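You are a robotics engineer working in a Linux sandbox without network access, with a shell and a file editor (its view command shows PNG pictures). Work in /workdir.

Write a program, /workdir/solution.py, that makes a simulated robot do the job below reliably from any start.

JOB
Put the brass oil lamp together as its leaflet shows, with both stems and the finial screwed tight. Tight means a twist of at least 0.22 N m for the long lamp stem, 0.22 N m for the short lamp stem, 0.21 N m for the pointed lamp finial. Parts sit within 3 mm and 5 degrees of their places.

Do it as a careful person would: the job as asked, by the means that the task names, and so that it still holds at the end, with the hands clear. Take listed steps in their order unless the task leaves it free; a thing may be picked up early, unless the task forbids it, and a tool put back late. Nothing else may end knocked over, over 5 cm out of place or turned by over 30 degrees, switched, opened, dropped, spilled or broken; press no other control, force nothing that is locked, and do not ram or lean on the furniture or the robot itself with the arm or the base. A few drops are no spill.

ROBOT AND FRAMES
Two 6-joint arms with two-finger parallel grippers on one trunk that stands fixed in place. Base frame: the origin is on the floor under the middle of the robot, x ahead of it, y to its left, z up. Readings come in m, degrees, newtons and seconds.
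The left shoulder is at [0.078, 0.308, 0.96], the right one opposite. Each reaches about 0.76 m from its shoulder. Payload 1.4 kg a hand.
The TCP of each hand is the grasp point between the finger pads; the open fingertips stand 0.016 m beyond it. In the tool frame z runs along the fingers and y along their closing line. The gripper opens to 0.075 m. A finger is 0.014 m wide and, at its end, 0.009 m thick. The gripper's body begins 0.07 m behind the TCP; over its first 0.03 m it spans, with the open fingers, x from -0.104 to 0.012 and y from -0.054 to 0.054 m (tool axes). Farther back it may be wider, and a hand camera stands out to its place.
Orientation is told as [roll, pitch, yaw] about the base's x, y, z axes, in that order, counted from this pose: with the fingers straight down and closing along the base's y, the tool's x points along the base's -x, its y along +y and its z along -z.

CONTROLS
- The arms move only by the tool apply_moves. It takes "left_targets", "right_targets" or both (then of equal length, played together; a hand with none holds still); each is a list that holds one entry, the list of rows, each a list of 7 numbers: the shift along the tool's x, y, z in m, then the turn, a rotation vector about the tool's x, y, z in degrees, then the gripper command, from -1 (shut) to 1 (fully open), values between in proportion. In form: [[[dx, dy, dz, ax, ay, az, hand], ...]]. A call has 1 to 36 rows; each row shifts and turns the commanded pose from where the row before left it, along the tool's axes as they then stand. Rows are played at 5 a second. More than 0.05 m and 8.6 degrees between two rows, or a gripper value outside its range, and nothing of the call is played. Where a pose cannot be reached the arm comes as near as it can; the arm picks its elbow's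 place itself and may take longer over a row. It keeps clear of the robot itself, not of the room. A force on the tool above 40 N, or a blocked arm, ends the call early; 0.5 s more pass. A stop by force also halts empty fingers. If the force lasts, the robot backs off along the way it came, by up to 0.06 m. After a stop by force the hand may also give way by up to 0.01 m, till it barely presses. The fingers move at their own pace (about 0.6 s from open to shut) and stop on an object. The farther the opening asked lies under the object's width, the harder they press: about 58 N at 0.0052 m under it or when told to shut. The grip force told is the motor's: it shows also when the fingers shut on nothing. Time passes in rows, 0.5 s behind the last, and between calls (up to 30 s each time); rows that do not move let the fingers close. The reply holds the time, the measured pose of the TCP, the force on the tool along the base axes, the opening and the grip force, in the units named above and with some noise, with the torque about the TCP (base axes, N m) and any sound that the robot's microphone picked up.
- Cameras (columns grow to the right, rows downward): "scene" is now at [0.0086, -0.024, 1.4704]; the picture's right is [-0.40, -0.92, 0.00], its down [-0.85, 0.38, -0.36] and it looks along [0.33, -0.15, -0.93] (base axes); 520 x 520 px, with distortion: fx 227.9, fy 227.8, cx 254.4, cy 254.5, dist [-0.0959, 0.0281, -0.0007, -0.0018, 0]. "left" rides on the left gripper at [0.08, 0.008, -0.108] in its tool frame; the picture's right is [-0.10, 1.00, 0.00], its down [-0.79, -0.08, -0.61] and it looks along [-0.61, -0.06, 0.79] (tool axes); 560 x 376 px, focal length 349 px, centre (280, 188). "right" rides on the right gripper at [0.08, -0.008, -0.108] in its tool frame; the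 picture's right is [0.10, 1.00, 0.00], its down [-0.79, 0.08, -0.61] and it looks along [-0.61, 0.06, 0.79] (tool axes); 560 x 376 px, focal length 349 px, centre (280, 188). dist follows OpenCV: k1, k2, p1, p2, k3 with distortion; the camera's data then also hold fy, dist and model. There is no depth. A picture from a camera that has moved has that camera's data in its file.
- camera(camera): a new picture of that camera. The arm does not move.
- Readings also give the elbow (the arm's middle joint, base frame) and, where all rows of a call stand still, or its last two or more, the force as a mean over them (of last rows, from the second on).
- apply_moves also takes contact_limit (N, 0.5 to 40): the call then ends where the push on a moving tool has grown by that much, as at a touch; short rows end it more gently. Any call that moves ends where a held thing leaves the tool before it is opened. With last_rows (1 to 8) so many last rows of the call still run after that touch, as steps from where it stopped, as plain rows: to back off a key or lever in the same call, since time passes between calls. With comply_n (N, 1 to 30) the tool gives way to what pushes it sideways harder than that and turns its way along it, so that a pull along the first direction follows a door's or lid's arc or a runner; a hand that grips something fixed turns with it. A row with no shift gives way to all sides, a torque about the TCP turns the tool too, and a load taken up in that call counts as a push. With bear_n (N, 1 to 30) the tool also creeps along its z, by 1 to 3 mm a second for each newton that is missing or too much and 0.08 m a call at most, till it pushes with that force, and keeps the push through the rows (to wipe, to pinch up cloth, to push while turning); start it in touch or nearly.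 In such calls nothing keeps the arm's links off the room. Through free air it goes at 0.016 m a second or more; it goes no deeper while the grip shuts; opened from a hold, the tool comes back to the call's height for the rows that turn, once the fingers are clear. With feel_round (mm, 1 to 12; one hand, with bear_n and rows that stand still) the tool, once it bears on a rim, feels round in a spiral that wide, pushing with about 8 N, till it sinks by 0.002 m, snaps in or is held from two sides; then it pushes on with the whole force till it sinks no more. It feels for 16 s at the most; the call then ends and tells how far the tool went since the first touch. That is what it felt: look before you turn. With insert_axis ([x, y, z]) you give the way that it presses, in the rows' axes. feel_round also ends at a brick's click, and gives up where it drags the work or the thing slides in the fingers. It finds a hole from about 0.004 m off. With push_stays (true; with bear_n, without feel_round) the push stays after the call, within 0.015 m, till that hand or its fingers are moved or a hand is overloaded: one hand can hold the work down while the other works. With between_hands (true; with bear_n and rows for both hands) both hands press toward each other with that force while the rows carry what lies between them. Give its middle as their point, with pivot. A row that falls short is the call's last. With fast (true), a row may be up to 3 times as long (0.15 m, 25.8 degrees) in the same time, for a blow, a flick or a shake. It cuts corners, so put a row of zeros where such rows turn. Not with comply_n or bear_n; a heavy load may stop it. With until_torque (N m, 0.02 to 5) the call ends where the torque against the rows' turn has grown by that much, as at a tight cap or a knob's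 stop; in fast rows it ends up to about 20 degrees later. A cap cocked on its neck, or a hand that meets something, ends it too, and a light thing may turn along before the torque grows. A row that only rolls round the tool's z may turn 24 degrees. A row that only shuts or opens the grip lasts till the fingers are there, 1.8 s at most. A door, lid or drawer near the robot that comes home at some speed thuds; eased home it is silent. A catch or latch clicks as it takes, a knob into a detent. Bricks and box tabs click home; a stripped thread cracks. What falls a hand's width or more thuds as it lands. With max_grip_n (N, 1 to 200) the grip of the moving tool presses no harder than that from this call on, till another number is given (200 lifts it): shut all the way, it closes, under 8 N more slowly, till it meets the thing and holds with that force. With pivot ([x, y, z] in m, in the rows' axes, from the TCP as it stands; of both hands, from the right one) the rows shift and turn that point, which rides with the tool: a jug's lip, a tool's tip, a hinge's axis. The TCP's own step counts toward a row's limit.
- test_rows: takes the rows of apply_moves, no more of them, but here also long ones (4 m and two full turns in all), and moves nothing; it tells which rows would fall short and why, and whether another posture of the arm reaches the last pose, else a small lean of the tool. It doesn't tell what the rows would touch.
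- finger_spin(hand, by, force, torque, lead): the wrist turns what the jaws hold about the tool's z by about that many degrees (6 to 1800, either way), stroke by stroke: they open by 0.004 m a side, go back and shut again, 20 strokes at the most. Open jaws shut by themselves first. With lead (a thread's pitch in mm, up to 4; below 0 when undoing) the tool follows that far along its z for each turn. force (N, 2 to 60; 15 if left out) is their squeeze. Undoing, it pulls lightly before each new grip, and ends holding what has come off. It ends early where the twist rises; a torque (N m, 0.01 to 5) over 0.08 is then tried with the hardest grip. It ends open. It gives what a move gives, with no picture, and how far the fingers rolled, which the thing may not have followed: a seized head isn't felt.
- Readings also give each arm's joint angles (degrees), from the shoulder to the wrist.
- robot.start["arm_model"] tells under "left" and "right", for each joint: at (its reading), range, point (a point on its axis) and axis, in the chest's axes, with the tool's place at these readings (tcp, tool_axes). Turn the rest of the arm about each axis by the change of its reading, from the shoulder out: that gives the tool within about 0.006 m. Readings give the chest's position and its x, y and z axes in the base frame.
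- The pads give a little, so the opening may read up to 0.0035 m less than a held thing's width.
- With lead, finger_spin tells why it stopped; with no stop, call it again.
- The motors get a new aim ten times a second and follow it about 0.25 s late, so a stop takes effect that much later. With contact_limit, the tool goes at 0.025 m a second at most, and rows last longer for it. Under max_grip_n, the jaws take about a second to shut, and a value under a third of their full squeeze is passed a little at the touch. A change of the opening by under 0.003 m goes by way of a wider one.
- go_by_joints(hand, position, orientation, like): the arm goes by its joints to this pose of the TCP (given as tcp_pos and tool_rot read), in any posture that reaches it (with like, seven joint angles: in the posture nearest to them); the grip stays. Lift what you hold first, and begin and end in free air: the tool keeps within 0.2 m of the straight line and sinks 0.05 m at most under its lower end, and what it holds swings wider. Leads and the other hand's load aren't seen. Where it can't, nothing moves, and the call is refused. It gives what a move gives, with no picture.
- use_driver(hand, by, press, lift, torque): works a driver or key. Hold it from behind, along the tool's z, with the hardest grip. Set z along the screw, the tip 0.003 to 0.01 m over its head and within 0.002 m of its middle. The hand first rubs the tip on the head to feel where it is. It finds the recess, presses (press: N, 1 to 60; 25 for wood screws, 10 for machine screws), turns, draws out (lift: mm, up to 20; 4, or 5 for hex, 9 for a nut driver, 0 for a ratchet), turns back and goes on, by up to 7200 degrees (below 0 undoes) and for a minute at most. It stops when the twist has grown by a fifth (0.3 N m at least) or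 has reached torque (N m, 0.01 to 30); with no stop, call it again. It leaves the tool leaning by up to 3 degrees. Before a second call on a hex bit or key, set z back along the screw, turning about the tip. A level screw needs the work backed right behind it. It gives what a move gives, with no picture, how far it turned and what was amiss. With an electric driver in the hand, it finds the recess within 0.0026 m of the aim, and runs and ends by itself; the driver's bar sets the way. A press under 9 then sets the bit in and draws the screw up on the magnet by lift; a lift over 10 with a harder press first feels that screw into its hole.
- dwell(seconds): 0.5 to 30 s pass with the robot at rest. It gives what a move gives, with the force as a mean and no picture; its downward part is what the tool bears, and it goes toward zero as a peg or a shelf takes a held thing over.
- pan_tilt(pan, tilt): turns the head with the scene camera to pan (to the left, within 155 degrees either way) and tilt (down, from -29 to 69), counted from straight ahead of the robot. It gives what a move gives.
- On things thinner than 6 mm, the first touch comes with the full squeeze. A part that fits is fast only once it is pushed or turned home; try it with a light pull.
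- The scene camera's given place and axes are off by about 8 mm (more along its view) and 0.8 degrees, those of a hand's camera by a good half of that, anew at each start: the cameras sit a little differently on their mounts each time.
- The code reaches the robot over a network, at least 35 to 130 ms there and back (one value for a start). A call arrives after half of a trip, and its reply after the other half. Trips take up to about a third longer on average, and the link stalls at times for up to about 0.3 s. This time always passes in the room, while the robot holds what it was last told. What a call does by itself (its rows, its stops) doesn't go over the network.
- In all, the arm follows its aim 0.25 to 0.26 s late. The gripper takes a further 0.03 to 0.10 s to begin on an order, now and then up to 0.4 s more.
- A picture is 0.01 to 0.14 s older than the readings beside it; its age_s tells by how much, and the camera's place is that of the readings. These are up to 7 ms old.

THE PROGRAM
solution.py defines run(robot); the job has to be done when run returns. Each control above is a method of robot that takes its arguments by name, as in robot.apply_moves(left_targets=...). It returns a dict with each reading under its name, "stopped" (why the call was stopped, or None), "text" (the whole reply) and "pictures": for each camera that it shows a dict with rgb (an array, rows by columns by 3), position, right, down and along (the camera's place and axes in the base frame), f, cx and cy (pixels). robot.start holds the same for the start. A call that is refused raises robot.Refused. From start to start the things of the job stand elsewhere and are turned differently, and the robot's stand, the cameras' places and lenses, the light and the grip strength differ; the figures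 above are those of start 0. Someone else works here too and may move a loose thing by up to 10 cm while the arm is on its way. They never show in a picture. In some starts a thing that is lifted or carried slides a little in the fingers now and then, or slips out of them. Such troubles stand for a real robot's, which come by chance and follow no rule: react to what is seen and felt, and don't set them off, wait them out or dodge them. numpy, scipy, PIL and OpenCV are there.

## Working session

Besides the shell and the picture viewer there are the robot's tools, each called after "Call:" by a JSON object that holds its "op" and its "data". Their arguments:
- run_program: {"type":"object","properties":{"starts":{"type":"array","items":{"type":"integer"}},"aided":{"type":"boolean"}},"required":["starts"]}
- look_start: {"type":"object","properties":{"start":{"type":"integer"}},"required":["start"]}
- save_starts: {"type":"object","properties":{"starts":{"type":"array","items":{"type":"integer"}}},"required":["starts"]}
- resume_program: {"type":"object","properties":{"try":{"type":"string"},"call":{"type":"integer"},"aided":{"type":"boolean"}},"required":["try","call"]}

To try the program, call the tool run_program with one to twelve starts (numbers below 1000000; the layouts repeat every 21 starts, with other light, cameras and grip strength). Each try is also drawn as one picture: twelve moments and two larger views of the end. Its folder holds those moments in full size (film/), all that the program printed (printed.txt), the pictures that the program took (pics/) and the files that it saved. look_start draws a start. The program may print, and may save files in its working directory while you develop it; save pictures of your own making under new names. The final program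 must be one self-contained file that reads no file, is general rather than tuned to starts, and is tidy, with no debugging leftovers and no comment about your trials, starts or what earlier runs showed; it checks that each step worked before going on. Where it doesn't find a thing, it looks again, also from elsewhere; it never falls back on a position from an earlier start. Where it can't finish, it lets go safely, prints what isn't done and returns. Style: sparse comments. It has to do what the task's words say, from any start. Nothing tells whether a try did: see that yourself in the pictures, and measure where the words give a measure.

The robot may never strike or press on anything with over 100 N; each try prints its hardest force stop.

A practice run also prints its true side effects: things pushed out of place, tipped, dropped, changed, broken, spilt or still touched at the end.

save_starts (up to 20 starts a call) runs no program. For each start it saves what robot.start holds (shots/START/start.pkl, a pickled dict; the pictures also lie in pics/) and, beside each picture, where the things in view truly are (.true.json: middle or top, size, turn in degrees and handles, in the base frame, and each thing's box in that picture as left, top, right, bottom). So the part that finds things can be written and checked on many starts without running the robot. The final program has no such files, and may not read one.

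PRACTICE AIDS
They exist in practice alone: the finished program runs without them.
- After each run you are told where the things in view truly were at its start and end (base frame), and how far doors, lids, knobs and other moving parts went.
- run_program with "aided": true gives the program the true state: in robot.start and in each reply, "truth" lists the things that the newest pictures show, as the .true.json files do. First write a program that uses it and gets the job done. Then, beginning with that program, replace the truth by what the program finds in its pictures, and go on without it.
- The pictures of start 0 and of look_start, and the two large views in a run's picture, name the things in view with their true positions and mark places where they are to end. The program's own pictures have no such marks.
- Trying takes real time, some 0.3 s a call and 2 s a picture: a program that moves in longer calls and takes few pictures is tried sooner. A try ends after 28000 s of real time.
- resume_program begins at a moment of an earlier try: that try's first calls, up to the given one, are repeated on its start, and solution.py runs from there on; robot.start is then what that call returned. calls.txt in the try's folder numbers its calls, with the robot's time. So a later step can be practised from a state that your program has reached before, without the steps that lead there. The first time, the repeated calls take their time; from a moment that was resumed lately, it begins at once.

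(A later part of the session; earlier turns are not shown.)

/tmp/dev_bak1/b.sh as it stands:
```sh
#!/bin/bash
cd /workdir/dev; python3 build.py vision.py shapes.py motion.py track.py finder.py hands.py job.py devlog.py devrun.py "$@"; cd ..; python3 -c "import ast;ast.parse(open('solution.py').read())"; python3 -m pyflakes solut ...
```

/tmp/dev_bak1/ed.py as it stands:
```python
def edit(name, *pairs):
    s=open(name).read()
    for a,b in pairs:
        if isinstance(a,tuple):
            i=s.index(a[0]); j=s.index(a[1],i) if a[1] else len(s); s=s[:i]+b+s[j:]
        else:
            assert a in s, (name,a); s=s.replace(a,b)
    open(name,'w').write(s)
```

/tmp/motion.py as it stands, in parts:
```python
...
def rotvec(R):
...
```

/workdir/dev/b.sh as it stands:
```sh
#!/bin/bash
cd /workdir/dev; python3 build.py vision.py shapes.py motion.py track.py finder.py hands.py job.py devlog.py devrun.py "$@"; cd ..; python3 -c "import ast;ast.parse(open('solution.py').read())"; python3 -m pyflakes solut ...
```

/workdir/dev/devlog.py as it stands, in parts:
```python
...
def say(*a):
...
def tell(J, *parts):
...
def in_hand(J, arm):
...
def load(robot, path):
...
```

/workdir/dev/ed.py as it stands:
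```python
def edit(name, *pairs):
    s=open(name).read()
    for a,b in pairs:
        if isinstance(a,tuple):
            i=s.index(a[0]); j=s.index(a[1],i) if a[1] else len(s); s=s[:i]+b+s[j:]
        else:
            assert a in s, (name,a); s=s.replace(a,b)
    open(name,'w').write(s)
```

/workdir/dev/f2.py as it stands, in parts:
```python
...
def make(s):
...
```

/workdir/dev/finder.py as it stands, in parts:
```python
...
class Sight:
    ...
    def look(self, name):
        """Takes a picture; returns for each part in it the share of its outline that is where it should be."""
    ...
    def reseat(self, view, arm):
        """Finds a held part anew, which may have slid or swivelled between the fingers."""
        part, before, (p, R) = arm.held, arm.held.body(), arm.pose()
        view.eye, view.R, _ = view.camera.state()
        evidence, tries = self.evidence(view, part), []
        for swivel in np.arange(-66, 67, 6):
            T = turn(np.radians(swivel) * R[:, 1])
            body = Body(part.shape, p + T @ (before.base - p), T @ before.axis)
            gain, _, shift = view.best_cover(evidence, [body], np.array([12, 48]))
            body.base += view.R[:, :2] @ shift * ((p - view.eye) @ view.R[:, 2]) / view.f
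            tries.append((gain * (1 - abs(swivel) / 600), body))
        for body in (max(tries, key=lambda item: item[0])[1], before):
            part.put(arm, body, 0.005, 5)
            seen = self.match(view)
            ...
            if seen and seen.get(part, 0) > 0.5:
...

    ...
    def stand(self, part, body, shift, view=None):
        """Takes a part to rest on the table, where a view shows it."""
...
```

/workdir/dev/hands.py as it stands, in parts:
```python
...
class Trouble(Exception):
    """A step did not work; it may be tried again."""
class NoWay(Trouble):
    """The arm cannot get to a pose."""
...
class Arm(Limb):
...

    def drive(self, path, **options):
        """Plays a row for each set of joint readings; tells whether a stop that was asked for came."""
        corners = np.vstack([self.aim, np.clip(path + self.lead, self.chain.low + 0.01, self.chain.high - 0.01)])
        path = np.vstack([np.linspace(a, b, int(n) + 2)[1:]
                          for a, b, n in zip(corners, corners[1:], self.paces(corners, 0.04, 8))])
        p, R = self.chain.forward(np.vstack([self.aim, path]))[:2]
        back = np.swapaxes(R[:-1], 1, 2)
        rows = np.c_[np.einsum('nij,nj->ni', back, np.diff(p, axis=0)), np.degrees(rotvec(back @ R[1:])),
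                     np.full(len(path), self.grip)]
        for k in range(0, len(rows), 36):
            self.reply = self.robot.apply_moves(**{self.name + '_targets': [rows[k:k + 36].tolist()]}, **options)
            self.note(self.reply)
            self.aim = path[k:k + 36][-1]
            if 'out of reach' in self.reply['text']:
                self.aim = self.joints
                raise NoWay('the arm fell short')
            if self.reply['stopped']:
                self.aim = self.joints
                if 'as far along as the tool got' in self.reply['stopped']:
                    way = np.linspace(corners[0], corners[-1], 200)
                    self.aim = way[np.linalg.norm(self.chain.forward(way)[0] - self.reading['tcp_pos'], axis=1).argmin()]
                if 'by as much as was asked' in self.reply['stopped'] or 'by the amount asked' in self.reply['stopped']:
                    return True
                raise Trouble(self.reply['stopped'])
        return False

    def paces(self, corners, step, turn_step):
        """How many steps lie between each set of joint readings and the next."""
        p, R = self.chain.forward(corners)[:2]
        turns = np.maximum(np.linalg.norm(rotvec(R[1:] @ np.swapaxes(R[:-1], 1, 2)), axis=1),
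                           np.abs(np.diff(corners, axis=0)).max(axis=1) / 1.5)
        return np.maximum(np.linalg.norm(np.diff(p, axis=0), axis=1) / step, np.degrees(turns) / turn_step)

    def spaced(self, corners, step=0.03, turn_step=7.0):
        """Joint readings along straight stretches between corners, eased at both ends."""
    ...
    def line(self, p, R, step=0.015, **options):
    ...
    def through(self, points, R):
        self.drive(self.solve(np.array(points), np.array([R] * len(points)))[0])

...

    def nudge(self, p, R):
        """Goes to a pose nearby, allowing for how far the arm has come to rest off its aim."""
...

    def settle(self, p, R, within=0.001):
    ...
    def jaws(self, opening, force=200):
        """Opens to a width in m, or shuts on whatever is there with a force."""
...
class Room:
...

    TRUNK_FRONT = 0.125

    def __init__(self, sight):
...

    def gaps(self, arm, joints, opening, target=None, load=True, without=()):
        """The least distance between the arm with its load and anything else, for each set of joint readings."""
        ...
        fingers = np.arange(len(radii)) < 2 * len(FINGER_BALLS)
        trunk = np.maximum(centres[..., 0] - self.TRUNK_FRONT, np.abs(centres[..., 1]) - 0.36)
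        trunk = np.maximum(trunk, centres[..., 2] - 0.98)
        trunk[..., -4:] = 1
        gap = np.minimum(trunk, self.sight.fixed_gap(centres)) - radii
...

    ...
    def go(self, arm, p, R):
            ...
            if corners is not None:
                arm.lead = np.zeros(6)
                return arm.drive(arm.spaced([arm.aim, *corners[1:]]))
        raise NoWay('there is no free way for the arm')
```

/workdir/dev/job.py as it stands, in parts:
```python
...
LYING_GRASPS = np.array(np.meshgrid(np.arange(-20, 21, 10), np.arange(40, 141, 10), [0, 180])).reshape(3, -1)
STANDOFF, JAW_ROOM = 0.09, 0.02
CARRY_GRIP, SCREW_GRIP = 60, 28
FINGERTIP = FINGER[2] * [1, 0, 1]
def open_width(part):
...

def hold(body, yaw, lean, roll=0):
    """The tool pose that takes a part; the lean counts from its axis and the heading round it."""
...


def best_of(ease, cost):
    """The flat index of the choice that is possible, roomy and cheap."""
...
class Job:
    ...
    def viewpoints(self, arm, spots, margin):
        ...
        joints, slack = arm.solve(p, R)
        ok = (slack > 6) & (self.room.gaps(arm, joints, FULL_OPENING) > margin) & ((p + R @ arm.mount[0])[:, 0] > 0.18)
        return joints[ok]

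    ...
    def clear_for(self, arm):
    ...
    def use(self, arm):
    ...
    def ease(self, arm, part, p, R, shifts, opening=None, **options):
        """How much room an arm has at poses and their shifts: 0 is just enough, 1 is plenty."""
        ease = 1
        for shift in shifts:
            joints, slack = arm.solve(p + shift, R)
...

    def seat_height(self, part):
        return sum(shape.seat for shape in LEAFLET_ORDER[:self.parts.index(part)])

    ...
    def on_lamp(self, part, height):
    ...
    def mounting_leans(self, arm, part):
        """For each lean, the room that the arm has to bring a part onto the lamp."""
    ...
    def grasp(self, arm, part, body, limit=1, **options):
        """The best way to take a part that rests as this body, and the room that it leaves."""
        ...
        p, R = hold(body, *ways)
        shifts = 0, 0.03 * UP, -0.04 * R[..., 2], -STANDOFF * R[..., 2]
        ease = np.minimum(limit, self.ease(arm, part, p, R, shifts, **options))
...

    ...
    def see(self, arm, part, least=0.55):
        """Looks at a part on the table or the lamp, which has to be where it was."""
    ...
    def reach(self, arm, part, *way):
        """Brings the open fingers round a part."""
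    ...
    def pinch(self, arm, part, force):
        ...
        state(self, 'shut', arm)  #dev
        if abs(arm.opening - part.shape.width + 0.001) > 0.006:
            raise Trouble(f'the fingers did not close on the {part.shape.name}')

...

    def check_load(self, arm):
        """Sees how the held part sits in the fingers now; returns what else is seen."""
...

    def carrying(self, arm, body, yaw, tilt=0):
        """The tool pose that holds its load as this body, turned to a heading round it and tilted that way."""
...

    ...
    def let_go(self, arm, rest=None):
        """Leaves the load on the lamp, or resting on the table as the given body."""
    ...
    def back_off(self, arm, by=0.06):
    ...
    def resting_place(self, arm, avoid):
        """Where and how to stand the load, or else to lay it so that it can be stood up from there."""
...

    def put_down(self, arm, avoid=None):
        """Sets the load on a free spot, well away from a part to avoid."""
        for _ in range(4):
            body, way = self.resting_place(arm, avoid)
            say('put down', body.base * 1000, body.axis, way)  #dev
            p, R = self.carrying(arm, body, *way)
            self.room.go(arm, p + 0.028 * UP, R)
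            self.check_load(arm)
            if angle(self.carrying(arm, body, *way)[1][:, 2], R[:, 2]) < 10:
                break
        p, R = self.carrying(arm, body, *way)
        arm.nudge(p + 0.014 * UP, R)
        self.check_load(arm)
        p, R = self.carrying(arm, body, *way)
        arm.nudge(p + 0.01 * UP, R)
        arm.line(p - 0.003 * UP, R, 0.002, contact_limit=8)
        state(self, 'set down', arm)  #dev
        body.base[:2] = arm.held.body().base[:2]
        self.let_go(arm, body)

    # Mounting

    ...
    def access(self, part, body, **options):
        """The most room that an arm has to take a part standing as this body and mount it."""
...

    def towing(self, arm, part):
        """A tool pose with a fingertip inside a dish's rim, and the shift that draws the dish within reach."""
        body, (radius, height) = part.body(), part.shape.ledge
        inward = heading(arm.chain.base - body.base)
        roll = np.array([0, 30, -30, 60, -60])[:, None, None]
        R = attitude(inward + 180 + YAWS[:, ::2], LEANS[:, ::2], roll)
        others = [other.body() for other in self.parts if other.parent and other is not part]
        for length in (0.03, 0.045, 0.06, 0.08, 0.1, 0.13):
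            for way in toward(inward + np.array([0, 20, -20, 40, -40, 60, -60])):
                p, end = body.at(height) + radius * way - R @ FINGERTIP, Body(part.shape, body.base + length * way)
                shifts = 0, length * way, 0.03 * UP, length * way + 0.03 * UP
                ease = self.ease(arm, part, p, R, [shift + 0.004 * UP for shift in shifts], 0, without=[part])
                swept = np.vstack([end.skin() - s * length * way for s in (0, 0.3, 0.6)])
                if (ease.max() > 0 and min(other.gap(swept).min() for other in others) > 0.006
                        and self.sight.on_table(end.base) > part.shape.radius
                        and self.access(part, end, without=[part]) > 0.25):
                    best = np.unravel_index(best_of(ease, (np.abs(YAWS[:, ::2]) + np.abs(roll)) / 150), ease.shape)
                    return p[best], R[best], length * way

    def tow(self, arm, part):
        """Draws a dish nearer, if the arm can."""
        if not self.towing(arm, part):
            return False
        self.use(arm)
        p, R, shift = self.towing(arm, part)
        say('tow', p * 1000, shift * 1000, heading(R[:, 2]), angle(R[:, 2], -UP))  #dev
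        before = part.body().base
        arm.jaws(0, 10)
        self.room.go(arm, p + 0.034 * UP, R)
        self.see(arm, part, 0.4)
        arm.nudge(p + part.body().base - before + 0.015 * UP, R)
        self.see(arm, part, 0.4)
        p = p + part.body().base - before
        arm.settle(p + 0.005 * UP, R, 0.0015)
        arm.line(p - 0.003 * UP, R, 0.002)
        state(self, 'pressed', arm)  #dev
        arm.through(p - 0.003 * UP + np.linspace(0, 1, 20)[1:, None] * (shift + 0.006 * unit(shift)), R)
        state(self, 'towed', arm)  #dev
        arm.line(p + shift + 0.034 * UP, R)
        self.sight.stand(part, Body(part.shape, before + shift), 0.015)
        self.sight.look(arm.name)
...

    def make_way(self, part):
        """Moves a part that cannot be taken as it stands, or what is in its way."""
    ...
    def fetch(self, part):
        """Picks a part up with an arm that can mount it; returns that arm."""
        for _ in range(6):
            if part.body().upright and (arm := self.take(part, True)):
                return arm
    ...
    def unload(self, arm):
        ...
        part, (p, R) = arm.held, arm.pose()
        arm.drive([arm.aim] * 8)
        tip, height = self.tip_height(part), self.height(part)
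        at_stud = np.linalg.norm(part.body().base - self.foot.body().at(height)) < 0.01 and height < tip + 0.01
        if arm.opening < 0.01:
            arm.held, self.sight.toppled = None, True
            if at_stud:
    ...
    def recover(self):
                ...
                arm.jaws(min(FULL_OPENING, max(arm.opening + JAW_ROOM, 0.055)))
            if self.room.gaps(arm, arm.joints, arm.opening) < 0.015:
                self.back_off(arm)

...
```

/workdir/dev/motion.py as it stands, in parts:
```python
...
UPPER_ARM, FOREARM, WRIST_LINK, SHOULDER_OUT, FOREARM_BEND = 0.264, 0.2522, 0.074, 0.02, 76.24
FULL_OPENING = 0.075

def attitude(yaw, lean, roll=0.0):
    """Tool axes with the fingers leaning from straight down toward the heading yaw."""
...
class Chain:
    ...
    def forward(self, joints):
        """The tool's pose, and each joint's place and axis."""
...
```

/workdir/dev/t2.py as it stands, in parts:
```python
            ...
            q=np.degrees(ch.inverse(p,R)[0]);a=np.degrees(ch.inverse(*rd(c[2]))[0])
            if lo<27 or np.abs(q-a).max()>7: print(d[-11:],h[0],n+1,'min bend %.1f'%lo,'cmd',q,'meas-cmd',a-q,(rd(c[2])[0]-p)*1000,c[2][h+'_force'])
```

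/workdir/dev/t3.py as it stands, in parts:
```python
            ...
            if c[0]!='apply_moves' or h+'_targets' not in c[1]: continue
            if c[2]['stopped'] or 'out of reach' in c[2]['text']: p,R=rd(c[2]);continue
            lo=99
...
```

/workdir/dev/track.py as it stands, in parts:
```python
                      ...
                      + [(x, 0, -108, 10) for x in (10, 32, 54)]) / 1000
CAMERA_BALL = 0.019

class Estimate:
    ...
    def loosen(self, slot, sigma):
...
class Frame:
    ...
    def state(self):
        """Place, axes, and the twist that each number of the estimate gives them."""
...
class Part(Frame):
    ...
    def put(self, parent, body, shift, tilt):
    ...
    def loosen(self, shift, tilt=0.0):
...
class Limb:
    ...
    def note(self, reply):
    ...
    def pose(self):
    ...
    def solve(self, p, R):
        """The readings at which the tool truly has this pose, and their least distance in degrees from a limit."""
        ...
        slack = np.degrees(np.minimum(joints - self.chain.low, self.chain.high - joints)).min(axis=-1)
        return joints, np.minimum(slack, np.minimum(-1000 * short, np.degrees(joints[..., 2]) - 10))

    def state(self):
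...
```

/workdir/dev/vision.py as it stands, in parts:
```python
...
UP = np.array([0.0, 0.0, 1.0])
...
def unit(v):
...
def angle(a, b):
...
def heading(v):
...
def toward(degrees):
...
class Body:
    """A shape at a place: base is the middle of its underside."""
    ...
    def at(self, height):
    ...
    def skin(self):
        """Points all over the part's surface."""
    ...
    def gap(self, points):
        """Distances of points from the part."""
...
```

View /workdir/dev/v.png

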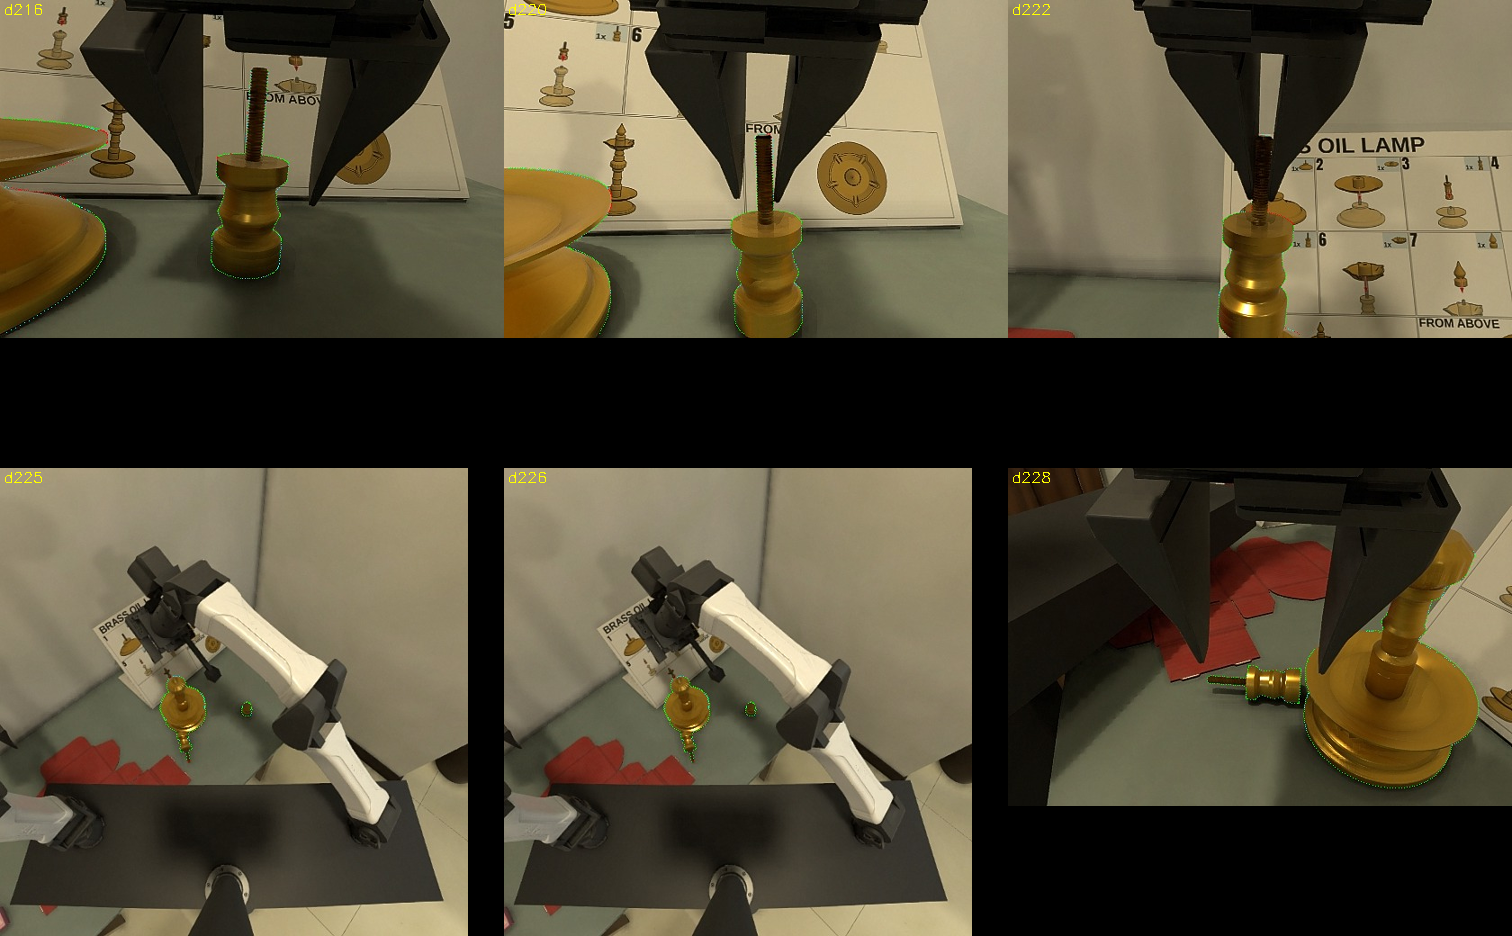

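```bash
cd /workdir/dev && mkdir -p bak2 && cp *.py bak2/ && cat > p1.py <<'E'
from ed import edit
edit('track.py',("CAMERA_BALL = 0.019","CAMERA_BALL = 0.024"),
 ("np.degrees(joints[..., 2]) - 10))","np.degrees(joints[..., 2] - LEAST_BEND) - 3))"))
edit('motion.py',("FULL_OPENING = 0.075","FULL_OPENING, LEAST_BEND = 0.075, np.radians(16)"))
edit('finder.py',("np.array([12, 48])","np.array([12, 80])"))
edit('hands.py',
 (("    def drive(self, path, **options):","    def paces("),'''    def drive(self, path, **options):
        """Plays a row for each set of joint readings; tells whether a stop that was asked for came."""
        corners = np.vstack([self.aim, np.clip(path + self.lead, self.chain.low + 0.01, self.chain.high - 0.01)])
        corners[1:, 2] = np.maximum(corners[1:, 2], LEAST_BEND)
        path = np.vstack([np.linspace(a, b, int(n) + 2)[1:]
                          for a, b, n in zip(corners, corners[1:], self.paces(corners, 0.04, 8))])
        p, R = self.chain.forward(np.vstack([self.aim, path]))[:2]
        back = np.swapaxes(R[:-1], 1, 2)
        rows = np.c_[np.einsum('nij,nj->ni', back, np.diff(p, axis=0)), np.degrees(rotvec(back @ R[1:])),
                     np.full(len(path), self.grip)]
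        for k in range(0, len(rows), 36):
            self.reply = self.robot.apply_moves(**{self.name + '_targets': [rows[k:k + 36].tolist()]}, **options)
            self.note(self.reply)
            self.aim = path[k:k + 36][-1]
            if 'out of reach' in self.reply['text'] and np.ptp(p, axis=0).max() > 0.001:
                self.aim = self.joints
                raise NoWay('the arm fell short')
            if self.reply['stopped']:
                self.aim = self.joints
                if 'as far along as the tool got' in self.reply['stopped']:
                    way = np.linspace(corners[0], corners[-1], 200)
                    self.aim = way[np.linalg.norm(self.chain.forward(way)[0] - self.reading['tcp_pos'], axis=1).argmin()]
                if 'by as much as was asked' in self.reply['stopped'] or 'by the amount asked' in self.reply['stopped']:
                    return True
                raise Trouble(self.reply['stopped'])
        return False

    def rest(self, rows=8):
        self.drive([self.aim - self.lead] * rows)

'''),
 ("    TRUNK_FRONT = 0.125\n","    TRUNK = 0.16, 0.42, 0.98\n"),
 ("""        trunk = np.maximum(centres[..., 0] - self.TRUNK_FRONT, np.abs(centres[..., 1]) - 0.36)
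        trunk = np.maximum(trunk, centres[..., 2] - 0.98)
""","""        trunk = np.max(np.where([0, 1, 0], np.abs(centres), centres) - self.TRUNK, axis=-1)
"""),
)
E
python3 p1.py; python3 - <<'E'
import pickle
c=pickle.load(open('/workdir/runs/026_start5/calls.pkl','rb'))
for n,x in enumerate(c):
    t=x[2].get('text','')
    if 'reach' in t:
        for m in (n-1,n,n+1): print(m+1,c[m][1] if c[m][0]=='apply_moves' else '',[l for l in c[m][2]['text'].split('\n') if not l.startswith(('left','chest','head'))]);print()
E
python3 t2.py 026_start5 | cut -c1-200; sed -e 's/if lo<27 or np.abs(q-a).max()>7:/if h=="right" and 505<n<545:/' -e "s/or 'out of reach' in c\[2\]\['text'\]//" t2.py > t3.py
```

```text
512 {'right_targets': [[[-2.7828175531815603e-05, 8.581519492988571e-05, -9.648409766689151e-05, 1.2861503294171928, -0.0031959081525653236, 1.53340476044804, -1.0], [0.0, 0.0, 0.0, 0.0, 0.0, 0.0, -1.0], [0.0, 0.0, 0.0, 0.0, 0.0, 0.0, -1.0]]]} ['time_s: 972.1', 'right_tcp_pos: [0.4659, -0.174, 1.012]', 'right_tool_rot: [-2.0, -41.2, 20.7]', 'right_force: [-2.1, -1.5, -4.8]', 'right_mean force: [-0.66, -2.45, -3.97]', 'right_moment: [-0.12, -0.22, 0.45]', 'right_opening: 0.0306', 'right_grasp_force: 60.0', 'right_joint angles: [17.5, 5.9, 0.0, 98.0, 34.8, 89.9, -2.4]', 'right_elbow: [0.1021, -0.2873, 1.2227]', "right joints allow a turn about the tool's z of: [120.0, -120.0]"]

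513 {'right_targets': [[[0.0, 0.0, 0.0, 0.0, 0.0, 0.0, 0.3600000000000001], [0.0, 0.0, 0.0, 0.0, 0.0, 0.0, 0.3600000000000001]]], 'max_grip_n': 200} ['time_s: 973.6', 'right_tcp_pos: [0.466, -0.1743, 1.0118]', 'right_tool_rot: [-2.1, -41.2, 20.8]', 'right_force: [0.5, -1.3, -0.2]', 'right_mean force: [0.17, -0.18, -0.41]', 'right_moment: [0.03, 0.0, -0.01]', 'right_opening: 0.0514', 'right_grasp_force: 0.1', 'right_joint angles: [17.4, 5.9, 0.0, 98.1, 34.8, 89.9, -2.6]', 'right_elbow: [0.1021, -0.2873, 1.2227]', "right hand out of reach, approached as far as the arm can: row 1 (row 1: the arm can't take that pose from this posture; short by 0.0 m and 3.0 degrees)", "right joints allow a turn about the tool's z of: [120.0, -120.0]"]

514 {'right_targets': [[[0.00035556350174583556, -0.0004034528480644792, -0.01499645176405787, -0.0009540187815510196, 0.016181859000916444, 0.00013754943400084223, 0.3600000000000001], [0.00036239650442937595, -0.0004022089034368871, -0.01499571978145295, -0.0010069201094159953, 0.016498695167735007, 0.000171335570660117, 0.3600000000000001], [0.00036940233117328455, -0.00040084201199879887, -0.014993838681241253, -0.0010737597833226334, 0.016843903927170268, 0.0002089225424465737, 0.3600000000000001], [0.00037650509168422105, -0.0003993665172486884, -0.01499094233818084, -0.0011479152050047278, 0.017218348096159124, 0.0002508624257328804, 0.3600000000000001]]]} ['time_s: 975.1', 'right_tcp_pos: [0.428, -0.1865, 1.0557]', 'right_tool_rot: [-2.1, -41.3, 20.8]', 'right_force: [-0.7, 0.3, -3.1]', 'right_moment: [0.02, -0.07, 0.01]', 'right_opening: 0.0514', 'right_grasp_force: 0.0', 'right_joint angles: [17.4, -2.0, 0.0, 96.3, 44.4, 89.9, -2.6]', 'right_elbow: [0.0685, -0.2943, 1.2246]', "right joints allow a turn about the tool's z of: [120.0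, -120.0]"]

/026_start5 r 26 min bend 22.6 cmd [19.9 76.3 22.6 52.2 -1.3 -1.4] meas-cmd [-0.  -0.7  1.3 -1.   0.2 -0.1] [0.3 0.5 1.1] [-8.9, -2.4, 1.7]
/026_start5 r 28 min bend 22.6 cmd [19.9 76.3 22.6 52.2 -1.3 -1.4] meas-cmd [ 0.1  0.4 -0.9  0.4  0.1 -0.1] [1.  2.1 1.1] [5.8, 2.0, 2.6]
/026_start5 r 29 min bend 17.9 cmd [20.  74.4 17.9 58.2 -1.4 -1.4] meas-cmd [-0.1  1.7 -2.   2.1  0.3 -0.1] [-4.9 -2.  -8.6] [5.6, 2.1, -6.3]
/026_start5 r 31 min bend 21.9 cmd [17.6 22.7 93.7 34.4 -0.1 -3.5] meas-cmd [ 0.1  0.6 -0.2  1.4 -0.4 -0.2] [-5.  -2.  -4.6] [6.9, 1.6, -3.6]
/026_start5 r 160 min bend 19.1 cmd [46.8 77.3 19.1 59.3 -1.3 -0.8] meas-cmd [ 0.4 -0.9  1.7 -0.6  0.8 -0.7] [-5.5  2.3  0.1] [4.7, 6.0, -1.7]
/026_start5 r 162 min bend 17.4 cmd [46.6 77.9 17.4 60.1 -1.6 -0.7] meas-cmd [ 0.5 -1.1  2.  -0.9  0.6 -0.5] [-5.4  3.2  1. ] [-5.5, -6.0, 2.2]
/026_start5 r 163 min bend 17.4 cmd [46.6 77.9 17.4 60.1 -1.6 -0.7] meas-cmd [ 0.3 -1.3  2.8 -1.2  0.6 -0.5] [-5.7  1.1 -0.9] [-6.1, -6.1, 0.0]
/026_start5 r 164 min bend 13.9 cmd [46.5 75.7 13.9 65.7 -1.6 -0.7] meas-cmd [ 0.4 -0.8  2.6 -0.4  0.6 -0.4] [-8.8 -1.  -6.1] [6.8, 7.6, -5.5]
/026_start5 r 166 min bend 15.3 cmd [17.4 19.7 72.  63.3  0.1 -3.6] meas-cmd [ 0.   0.6 -0.1  1.2  0.3 -0.2] [-4.6 -0.7 -4.6] [7.0, 3.3, -0.5]
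```

```bash
cd /workdir/dev && cat > p2.py <<'E'
from ed import edit
edit('hands.py',
 ("        self.drive(self.solve(np.array(points), np.array([R] * len(points)))[0])","        self.drive(self.solve(np.array(points), R)[0])"),
 ("    def nudge(self, p, R):",'''    def catch_up(self):
        """In free air, takes the aim anew from the readings if the robot has changed it."""
        aimed, reached = self.chain.forward(np.array([self.aim, self.joints]))[1]
        if not self.held and np.linalg.norm(rotvec(aimed @ reached.T)) > np.radians(3):
            say('CATCH UP', np.degrees(self.aim - self.joints))  #dev
            self.aim = self.joints
        self.lead = np.zeros(6)

    def nudge(self, p, R):'''),
 ("""                arm.lead = np.zeros(6)
                return arm.drive(arm.spaced([arm.aim, *corners[1:]]))
        raise NoWay('there is no free way for the arm')""",'''                arm.catch_up()
                return arm.drive(arm.spaced([arm.aim, *corners[1:]]))
        raise NoWay('there is no free way for the arm')

    def retreat(self, arm):
        """Draws a hand a little way off, in the direction with the most room."""
        p, R = arm.aimed()
        ways = unit([-R[:, 2], UP - R[:, 2], UP, UP + toward(0), toward(0), toward(90), toward(-90)])
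        points = p + ways[:, None] * np.linspace(0.01, 0.06, 6)[:, None]
        joints, slack = arm.solve(points, R)
        room = np.minimum(self.gaps(arm, joints, arm.opening), 0.02 + np.minimum(slack, 0) / 300)
        arm.through(points[np.argmax(room.mean(axis=1) + room.min(axis=1))], R)'''),
)
edit('job.py',
 ("STANDOFF, JAW_ROOM = 0.09, 0.02","STANDOFF, JAW_ROOM, EMPTY = 0.09, 0.02, 0.003"),
 ("def hold(body,",'''def gripped(arm, part):
    return abs(arm.opening - part.shape.width + 0.001) < 0.006


def hold(body,'''),
 ("        if abs(arm.opening - part.shape.width + 0.001) > 0.006:\n","        if not gripped(arm, part):\n"),
 ("[:, 0] > 0.18)","[:, 0] > 0.2)"),
 ("shifts = 0, 0.03 * UP, -0.04 * R[..., 2], -STANDOFF * R[..., 2]","shifts = [0.03 * UP] + [-back * R[..., 2] for back in np.linspace(0, STANDOFF, 5)]"),
 (("    def check_load(self, arm):","    def carrying(self"),'''    def look_at_load(self, arm):
        """Sees how the held part sits in the fingers now; returns what else is seen."""
        if arm.reading['grasp_force'] < SCREW_GRIP / 2:
            arm.rest()
        if arm.opening < EMPTY:
            raise Trouble(f'the {arm.held.shape.name} has slipped out')
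        arm.held.loosen(0.0005, 0.7)
        seen = self.sight.look(arm.name)
        in_hand(self, arm)  #dev
        return seen

    def check_load(self, arm):
        seen, part = self.look_at_load(arm), arm.held
        slid = np.linalg.norm(part.body().at(part.shape.grip) - arm.pose()[0])
        if seen.get(part, 0) < 0.5 or slid > 0.018 or not gripped(arm, part):
            raise Trouble(f'the {part.shape.name} has slipped')
        return seen

'''),
 (("    def put_down(self, arm, avoid=None):","    # Mounting"),'''    def put_down(self, arm, avoid=None):
        """Sets the load on a free spot, well away from a part to avoid."""
        for _ in range(4):
            body, way = self.resting_place(arm, avoid)
            say('put down', body.base * 1000, body.axis, way)  #dev
            p, R = self.carrying(arm, body, *way)
            self.room.go(arm, p + 0.028 * UP, R)
            self.look_at_load(arm)
            if angle(self.carrying(arm, body, *way)[1][:, 2], R[:, 2]) < 10:
                break
        p, R = self.carrying(arm, body, *way)
        arm.nudge(p + 0.014 * UP, R)
        sure = self.look_at_load(arm).get(arm.held, 0) > 0.5
        p, R = self.carrying(arm, body, *way)
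        arm.nudge(p + 0.01 * UP, R)
        arm.line(p - (0.003 if sure else 0.012) * UP, R, 0.002, contact_limit=8)
        state(self, 'set down', arm)  #dev
        body.base[:2] = arm.held.body().base[:2]
        self.let_go(arm, body)

'''),
 ("        arm.drive([arm.aim] * 8)\n","        arm.rest()\n"),
 ("        if arm.opening < 0.01:\n            arm.held, self","        if arm.opening < EMPTY:\n            arm.held, self"),
 ("""            if self.room.gaps(arm, arm.joints, arm.opening) < 0.015:
                self.back_off(arm)""","""            if self.room.gaps(arm, arm.joints, arm.opening) < 0.015:
                self.room.retreat(arm)"""),
 (("    def towing(self, arm, part):","    def make_way(self"),'''    def towing(self, arm, part):
        """A tool pose with a fingertip inside a dish's rim, and the shift that draws the dish best toward reach."""
        body, (radius, height) = part.body(), part.shape.ledge
        inward = heading(arm.chain.base - body.base)
        others = [other.body() for other in self.parts if other.parent and other is not part]
        best, plan = min(self.access(part, body), 0) + 0.1, None
        for way in toward(inward + np.arange(-80, 81, 20)):
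            R, cost = attitude(inward + 180 + TOWING[0], *TOWING[1:]), np.abs(TOWING[[0, 2]]).sum(axis=0) / 150
            p, ease = body.at(height) + radius * way - R @ FINGERTIP, 1
            for length in np.arange(0, 0.17, 0.015):
                shifts = length * way + 0.004 * UP, length * way + 0.034 * UP
                ease = np.minimum(ease, self.ease(arm, part, p, R, shifts, 0, without=[part]))
                p, R, cost, ease = (values[ease > 0] for values in (p, R, cost, ease))
                end = Body(part.shape, body.base + length * way)
                if not len(p) or length and (min(other.gap(end.skin()).min() for other in others) < 0.006
                                             or self.sight.on_table(end.base) < part.shape.radius):
                    break
                if length > TOW_LAG:
                    end.base -= TOW_LAG * way
                    k = best_of(ease, cost)
                    worth = min(self.access(part, end, without=[part]), 0.5) + 0.2 * ease[k] - 2 * length
                    if worth > best:
                        best, plan = worth, (p[k], R[k], length * way)
        return plan

    def tow(self, arm, part):
        """Draws a dish nearer, if the arm can."""
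        if not (plan := self.towing(arm, part)):
            return False
        if not arm.calibrated:
            self.use(arm)
            return True
        self.clear_for(arm)
        (p, R, shift), before = plan, part.body().base
        say('tow', p * 1000, shift * 1000, heading(R[:, 2]), angle(R[:, 2], -UP))  #dev
        arm.jaws(0, 10)
        self.room.go(arm, p + 0.034 * UP, R)
        self.see(arm, part, 0.4)
        arm.nudge(p + part.body().base - before + 0.015 * UP, R)
        self.see(arm, part, 0.4)
        p = p + part.body().base - before
        arm.settle(p + 0.005 * UP, R, 0.0015)
        arm.line(p - 0.003 * UP, R, 0.002)
        state(self, 'pressed', arm)  #dev
        arm.through(p - 0.003 * UP + np.linspace(0, 1, 20)[1:, None] * shift, R)
        state(self, 'towed', arm)  #dev
        arm.line(p + shift + 0.034 * UP, R)
        self.sight.stand(part, Body(part.shape, before + shift - TOW_LAG * unit(shift)), 0.015)
        self.sight.look(arm.name)
        tell(self, part)  #dev
        return True

'''),
 ("STANDOFF, JAW_ROOM,","TOWING = np.array(np.meshgrid(np.arange(-80, 81, 10), np.arange(20, 66, 5), np.arange(-90, 91, 30))).reshape(3, -1)\nTOW_LAG = 0.016\nSTANDOFF, JAW_ROOM,"),
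 ("        for _ in range(6):\n            if part.body().upright and","        for _ in range(9):\n            if part.body().upright and"),
)
E
python3 p2.py && cat > f4.py <<'E'
from f2 import *
import job; job.say=lambda *a:None
for s in (map(int,sys.argv[1:]) if len(sys.argv)>1 else range(21)):
    J=make(s);out=[]
    for k,p in enumerate(J.parts):
        if k==0: continue
        if not p.parent: out.append('?');continue
        e=[J.grasp(a,p,p.body(),J.mounting_leans(a,p)) for a in (J.arms['right'],J.arms['left'])]
        txt='%s %.1f/%.1f'%(p.shape.name[:3],max(e[0][1],-9),max(e[1][1],-9))
        if max(e[0][1],e[1][1])<=0 and p.shape.ledge:
            for _ in range(4):
                t=time.time();w=J.towing(J.arms['right'],p) or J.towing(J.arms['left'],p)
                if not w: txt+=' STUCK';break
                R=w[1];txt+=' tow %s lean %.0f (%.1fs)'%((w[2][:2]*1000).round(),angle(R[:,2],-UP),time.time()-t)
                J.sight.stand(p,Body(p.shape,p.body().base+w[2]-TOW_LAG*unit(w[2])),0.001);a=J.access(p,p.body());txt+=' ->%.2f'%a
                if a>0: break
        out.append(txt);p.put(J.foot,J.on_lamp(p,J.seat_height(p)),1e-4,0.01)
    print(s,' | '.join(out),flush=True)
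E
python3 f4.py
```

```text
0 dri 0.5/-1.8 | lon 1.0/1.0 | bea 0.3/0.3 | sho 1.0/1.0 | oil 0.7/-5.1 | fin 0.2/-0.9
1 dri 0.4/-7.7 | lon 1.0/-1.0 | bea 0.3/0.2 | sho 1.0/-1.0 | oil 0.7/-8.4 | fin 0.2/-0.9
2 dri 0.5/-3.4 | lon 1.0/1.0 | bea 0.3/0.3 | sho 1.0/1.0 | oil 0.7/-1.4 | fin 0.2/0.3
3 dri 0.1/-1.9 | lon 1.0/-1.0 | bea 0.3/0.4 | sho 1.0/-0.3 | oil 0.7/-7.5 | fin 0.2/-0.9
4 dri -0.6/-9.0 tow [-45.  -6.] lean 45 (17.2s) ->0.55 | lon 1.0/-1.0 | bea 0.3/-1.8 | sho 1.0/-1.0 | oil 0.7/-9.0 | fin 0.2/-1.8
5 dri 0.5/-1.2 | lon 1.0/-1.0 | bea 0.3/0.2 | sho 1.0/-1.0 | oil 0.7/-5.3 | fin 0.2/-0.9
6 dri 0.5/-3.7 | lon 1.0/1.0 | bea 0.3/0.3 | sho 1.0/1.0 | oil 0.7/-6.2 | fin 0.2/0.1
7 dri 0.5/0.1 | lon 1.0/1.0 | bea 0.3/0.3 | sho 0.0/1.0 | oil 0.7/0.8 | fin 0.0/0.2
8 dri 0.4/-0.6 | lon 1.0/1.0 | bea 0.4/0.3 | sho 1.0/1.0 | oil 0.7/-3.1 | fin 0.2/0.1
9 dri 0.5/-4.7 | lon 1.0/-1.0 | bea 0.3/0.2 | sho 1.0/-1.0 | oil 0.7/-5.2 | fin 0.2/-0.9
10 dri 0.5/-1.6 | lon 1.0/-1.4 | bea 0.3/0.3 | sho 1.0/1.0 | oil 0.7/-8.0 | fin 0.2/0.3
11 dri -1.6/-3.1 tow [-85.  31.] lean 50 (22.6s) ->0.55 | lon -1.0/1.0 | bea 0.3/0.3 | sho -1.1/1.0 | oil 0.7/-2.2 | fin 0.2/0.3
12 dri 0.5/-3.9 | lon 1.0/-1.0 | bea 0.3/0.2 | sho 1.0/-1.0 | oil 0.7/-6.0 | fin 0.2/-0.9
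13 dri 0.3/-3.9 | lon 1.0/-1.0 | bea 0.3/0.4 | sho 1.0/-0.5 | oil 0.7/-5.9 | fin 0.2/-0.9
14 dri -1.8/-9.0 tow [-89.  11.] lean 45 (37.6s) ->0.47 | lon 1.0/-1.0 | bea 0.3/-0.5 | sho 1.0/-1.0 | oil 0.7/-8.0 | fin 0.2/-1.8
15 dri -1.8/-9.0 tow [-60.   7.] lean 45 (13.1s) ->-0.66 tow [-37. -25.] lean 45 (8.9s) ->0.21 | lon 1.0/-1.0 | bea 0.3/-1.8 | sho -1.0/-1.8 | oil 0.8/-9.0 | fin 0.2/-1.9
16 dri 0.4/-6.0 | lon 1.0/0.1 | bea 0.3/0.4 | sho 1.0/0.9 | oil 0.7/-5.7 | fin 0.2/0.1
17 dri 0.3/-4.0 | lon 1.0/-1.0 | bea 0.3/0.2 | sho 1.0/-1.0 | oil 0.7/-5.4 | fin 0.2/-1.8
18 dri 0.5/-1.8 | lon 1.0/1.0 | bea 0.3/0.3 | sho 1.0/1.0 | oil 0.8/-1.8 | fin 0.3/0.2
19 dri 0.5/-4.0 | lon 1.0/0.2 | bea 0.3/0.4 | sho 1.0/1.0 | oil 0.7/-5.3 | fin 0.2/0.1
20 dri 0.4/-8.4 | lon 1.0/-1.8 | bea 0.3/0.3 | sho 1.0/1.0 | oil 0.7/-1.9 | fin 0.2/0.1
```

```bash
cd /workdir/dev && cat > p3.py <<'E'
from ed import edit
edit('job.py',
 (("        ease = 1\n        for shift in shifts:","    def seat_height"),'''        joints, slack = arm.solve(np.array([p + shift for shift in shifts]), R)
        ease = np.minimum(1, (slack - 1.5) / 12).min(axis=0)
        for poses in joints:
            near = ease > -2
            gap = self.room.gaps(arm, poses[near], open_width(part) if opening is None else opening, part, False, **options)
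            ease[near] = np.minimum(ease[near], (gap - 0.003) / 0.012)
        return ease

'''),
 ("""                    worth = min(self.access(part, end, without=[part]), 0.5) + 0.2 * ease[k] - 2 * length
                    if worth > best:
                        best, plan = worth, (p[k], R[k], length * way)
""","""                    access = self.access(part, end, without=[part])
                    if (worth := min(access, 0.4) + 0.2 * ease[k] - 2 * length) > best:
                        best, plan = worth, (p[k], R[k], length * way)
                    if access > 0.4:
                        break
"""),
 ("best, plan = min(self.access(part, body), 0) + 0.1, None","best, plan = min(self.access(part, body), 0) - 0.1, None"),
)
E
python3 p3.py; python3 f4.py 4 11 14 15 7; python3 - <<'E'
import sys;sys.path.insert(0,'/workdir/dev')
from f2 import *
J=make(15);p=J.parts[4];a=J.arms['right'];print(p.body().base,J.grasp(a,p,p.body()))
E
```

```text
4 dri -0.6/-9.0 tow [-40. -21.] lean 45 (7.8s) ->0.46 | lon 1.0/-1.0 | bea 0.3/-1.8 | sho 1.0/-1.0 | oil 0.7/-9.0 | fin 0.2/-1.8
11 dri -1.6/-3.1 tow [-71.  26.] lean 50 (9.3s) ->0.39 | lon -1.0/1.0 | bea 0.3/0.3 | sho -1.1/1.0 | oil 0.7/-2.0 | fin 0.2/0.3
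14 dri -1.8/-9.0 tow [-89.  11.] lean 45 (16.7s) ->0.47 | lon 1.0/-1.0 | bea 0.3/-0.5 | sho 1.0/-1.0 | oil 0.7/-8.0 | fin 0.2/-1.8
15 dri -1.8/-9.0 tow [-60.   7.] lean 45 (5.5s) ->-0.66 tow [-37. -25.] lean 45 (4.0s) ->0.21 | lon 1.0/-1.0 | bea 0.3/-1.8 | sho -1.0/-1.8 | oil 0.8/-9.0 | fin 0.2/-1.9
7 dri 0.5/0.1 | lon 1.0/1.0 | bea 0.3/0.3 | sho 0.0/1.0 | oil 0.7/0.8 | fin 0.0/0.2
[ 0.71 -0.03  0.73] ([np.float64(17.38591608105035), np.int64(60)], np.float64(0.34168422284462385))
```

```bash
cd /workdir/dev && cat > p4.py <<'E'
from ed import edit
edit('job.py',
 ("best, plan = min(self.access(part, body), 0) - 0.1, None","least, plans = min(self.access(part, body), 0) + 0.15, []"),
 ("""                    if (worth := min(access, 0.4) + 0.2 * ease[k] - 2 * length) > best:
                        best, plan = worth, (p[k], R[k], length * way)
""","""                    if access > least:
                        plans.append((min(access, 0.4) + 0.2 * ease[k] - 2 * length, p[k], R[k], length * way))
"""),
 ("        return plan\n","        return plans and max(plans, key=lambda plan: plan[0])[1:]\n"),
)
E
python3 p4.py; python3 f4.py 4 15; ./b.sh
```

```text
4 dri -0.6/-9.0 tow [-40. -21.] lean 45 (7.9s) ->0.46 | lon 1.0/-1.0 | bea 0.3/-1.8 | sho 1.0/-1.0 | oil 0.7/-9.0 | fin 0.2/-1.8
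15 dri -1.8/-9.0 tow [-60.   7.] lean 45 (5.8s) ->-0.66 tow [-37. -25.] lean 45 (4.4s) ->0.21 | lon 1.0/-1.0 | bea 0.3/-1.8 | sho -1.0/-1.8 | oil 0.8/-9.0 | fin 0.2/-1.9
```

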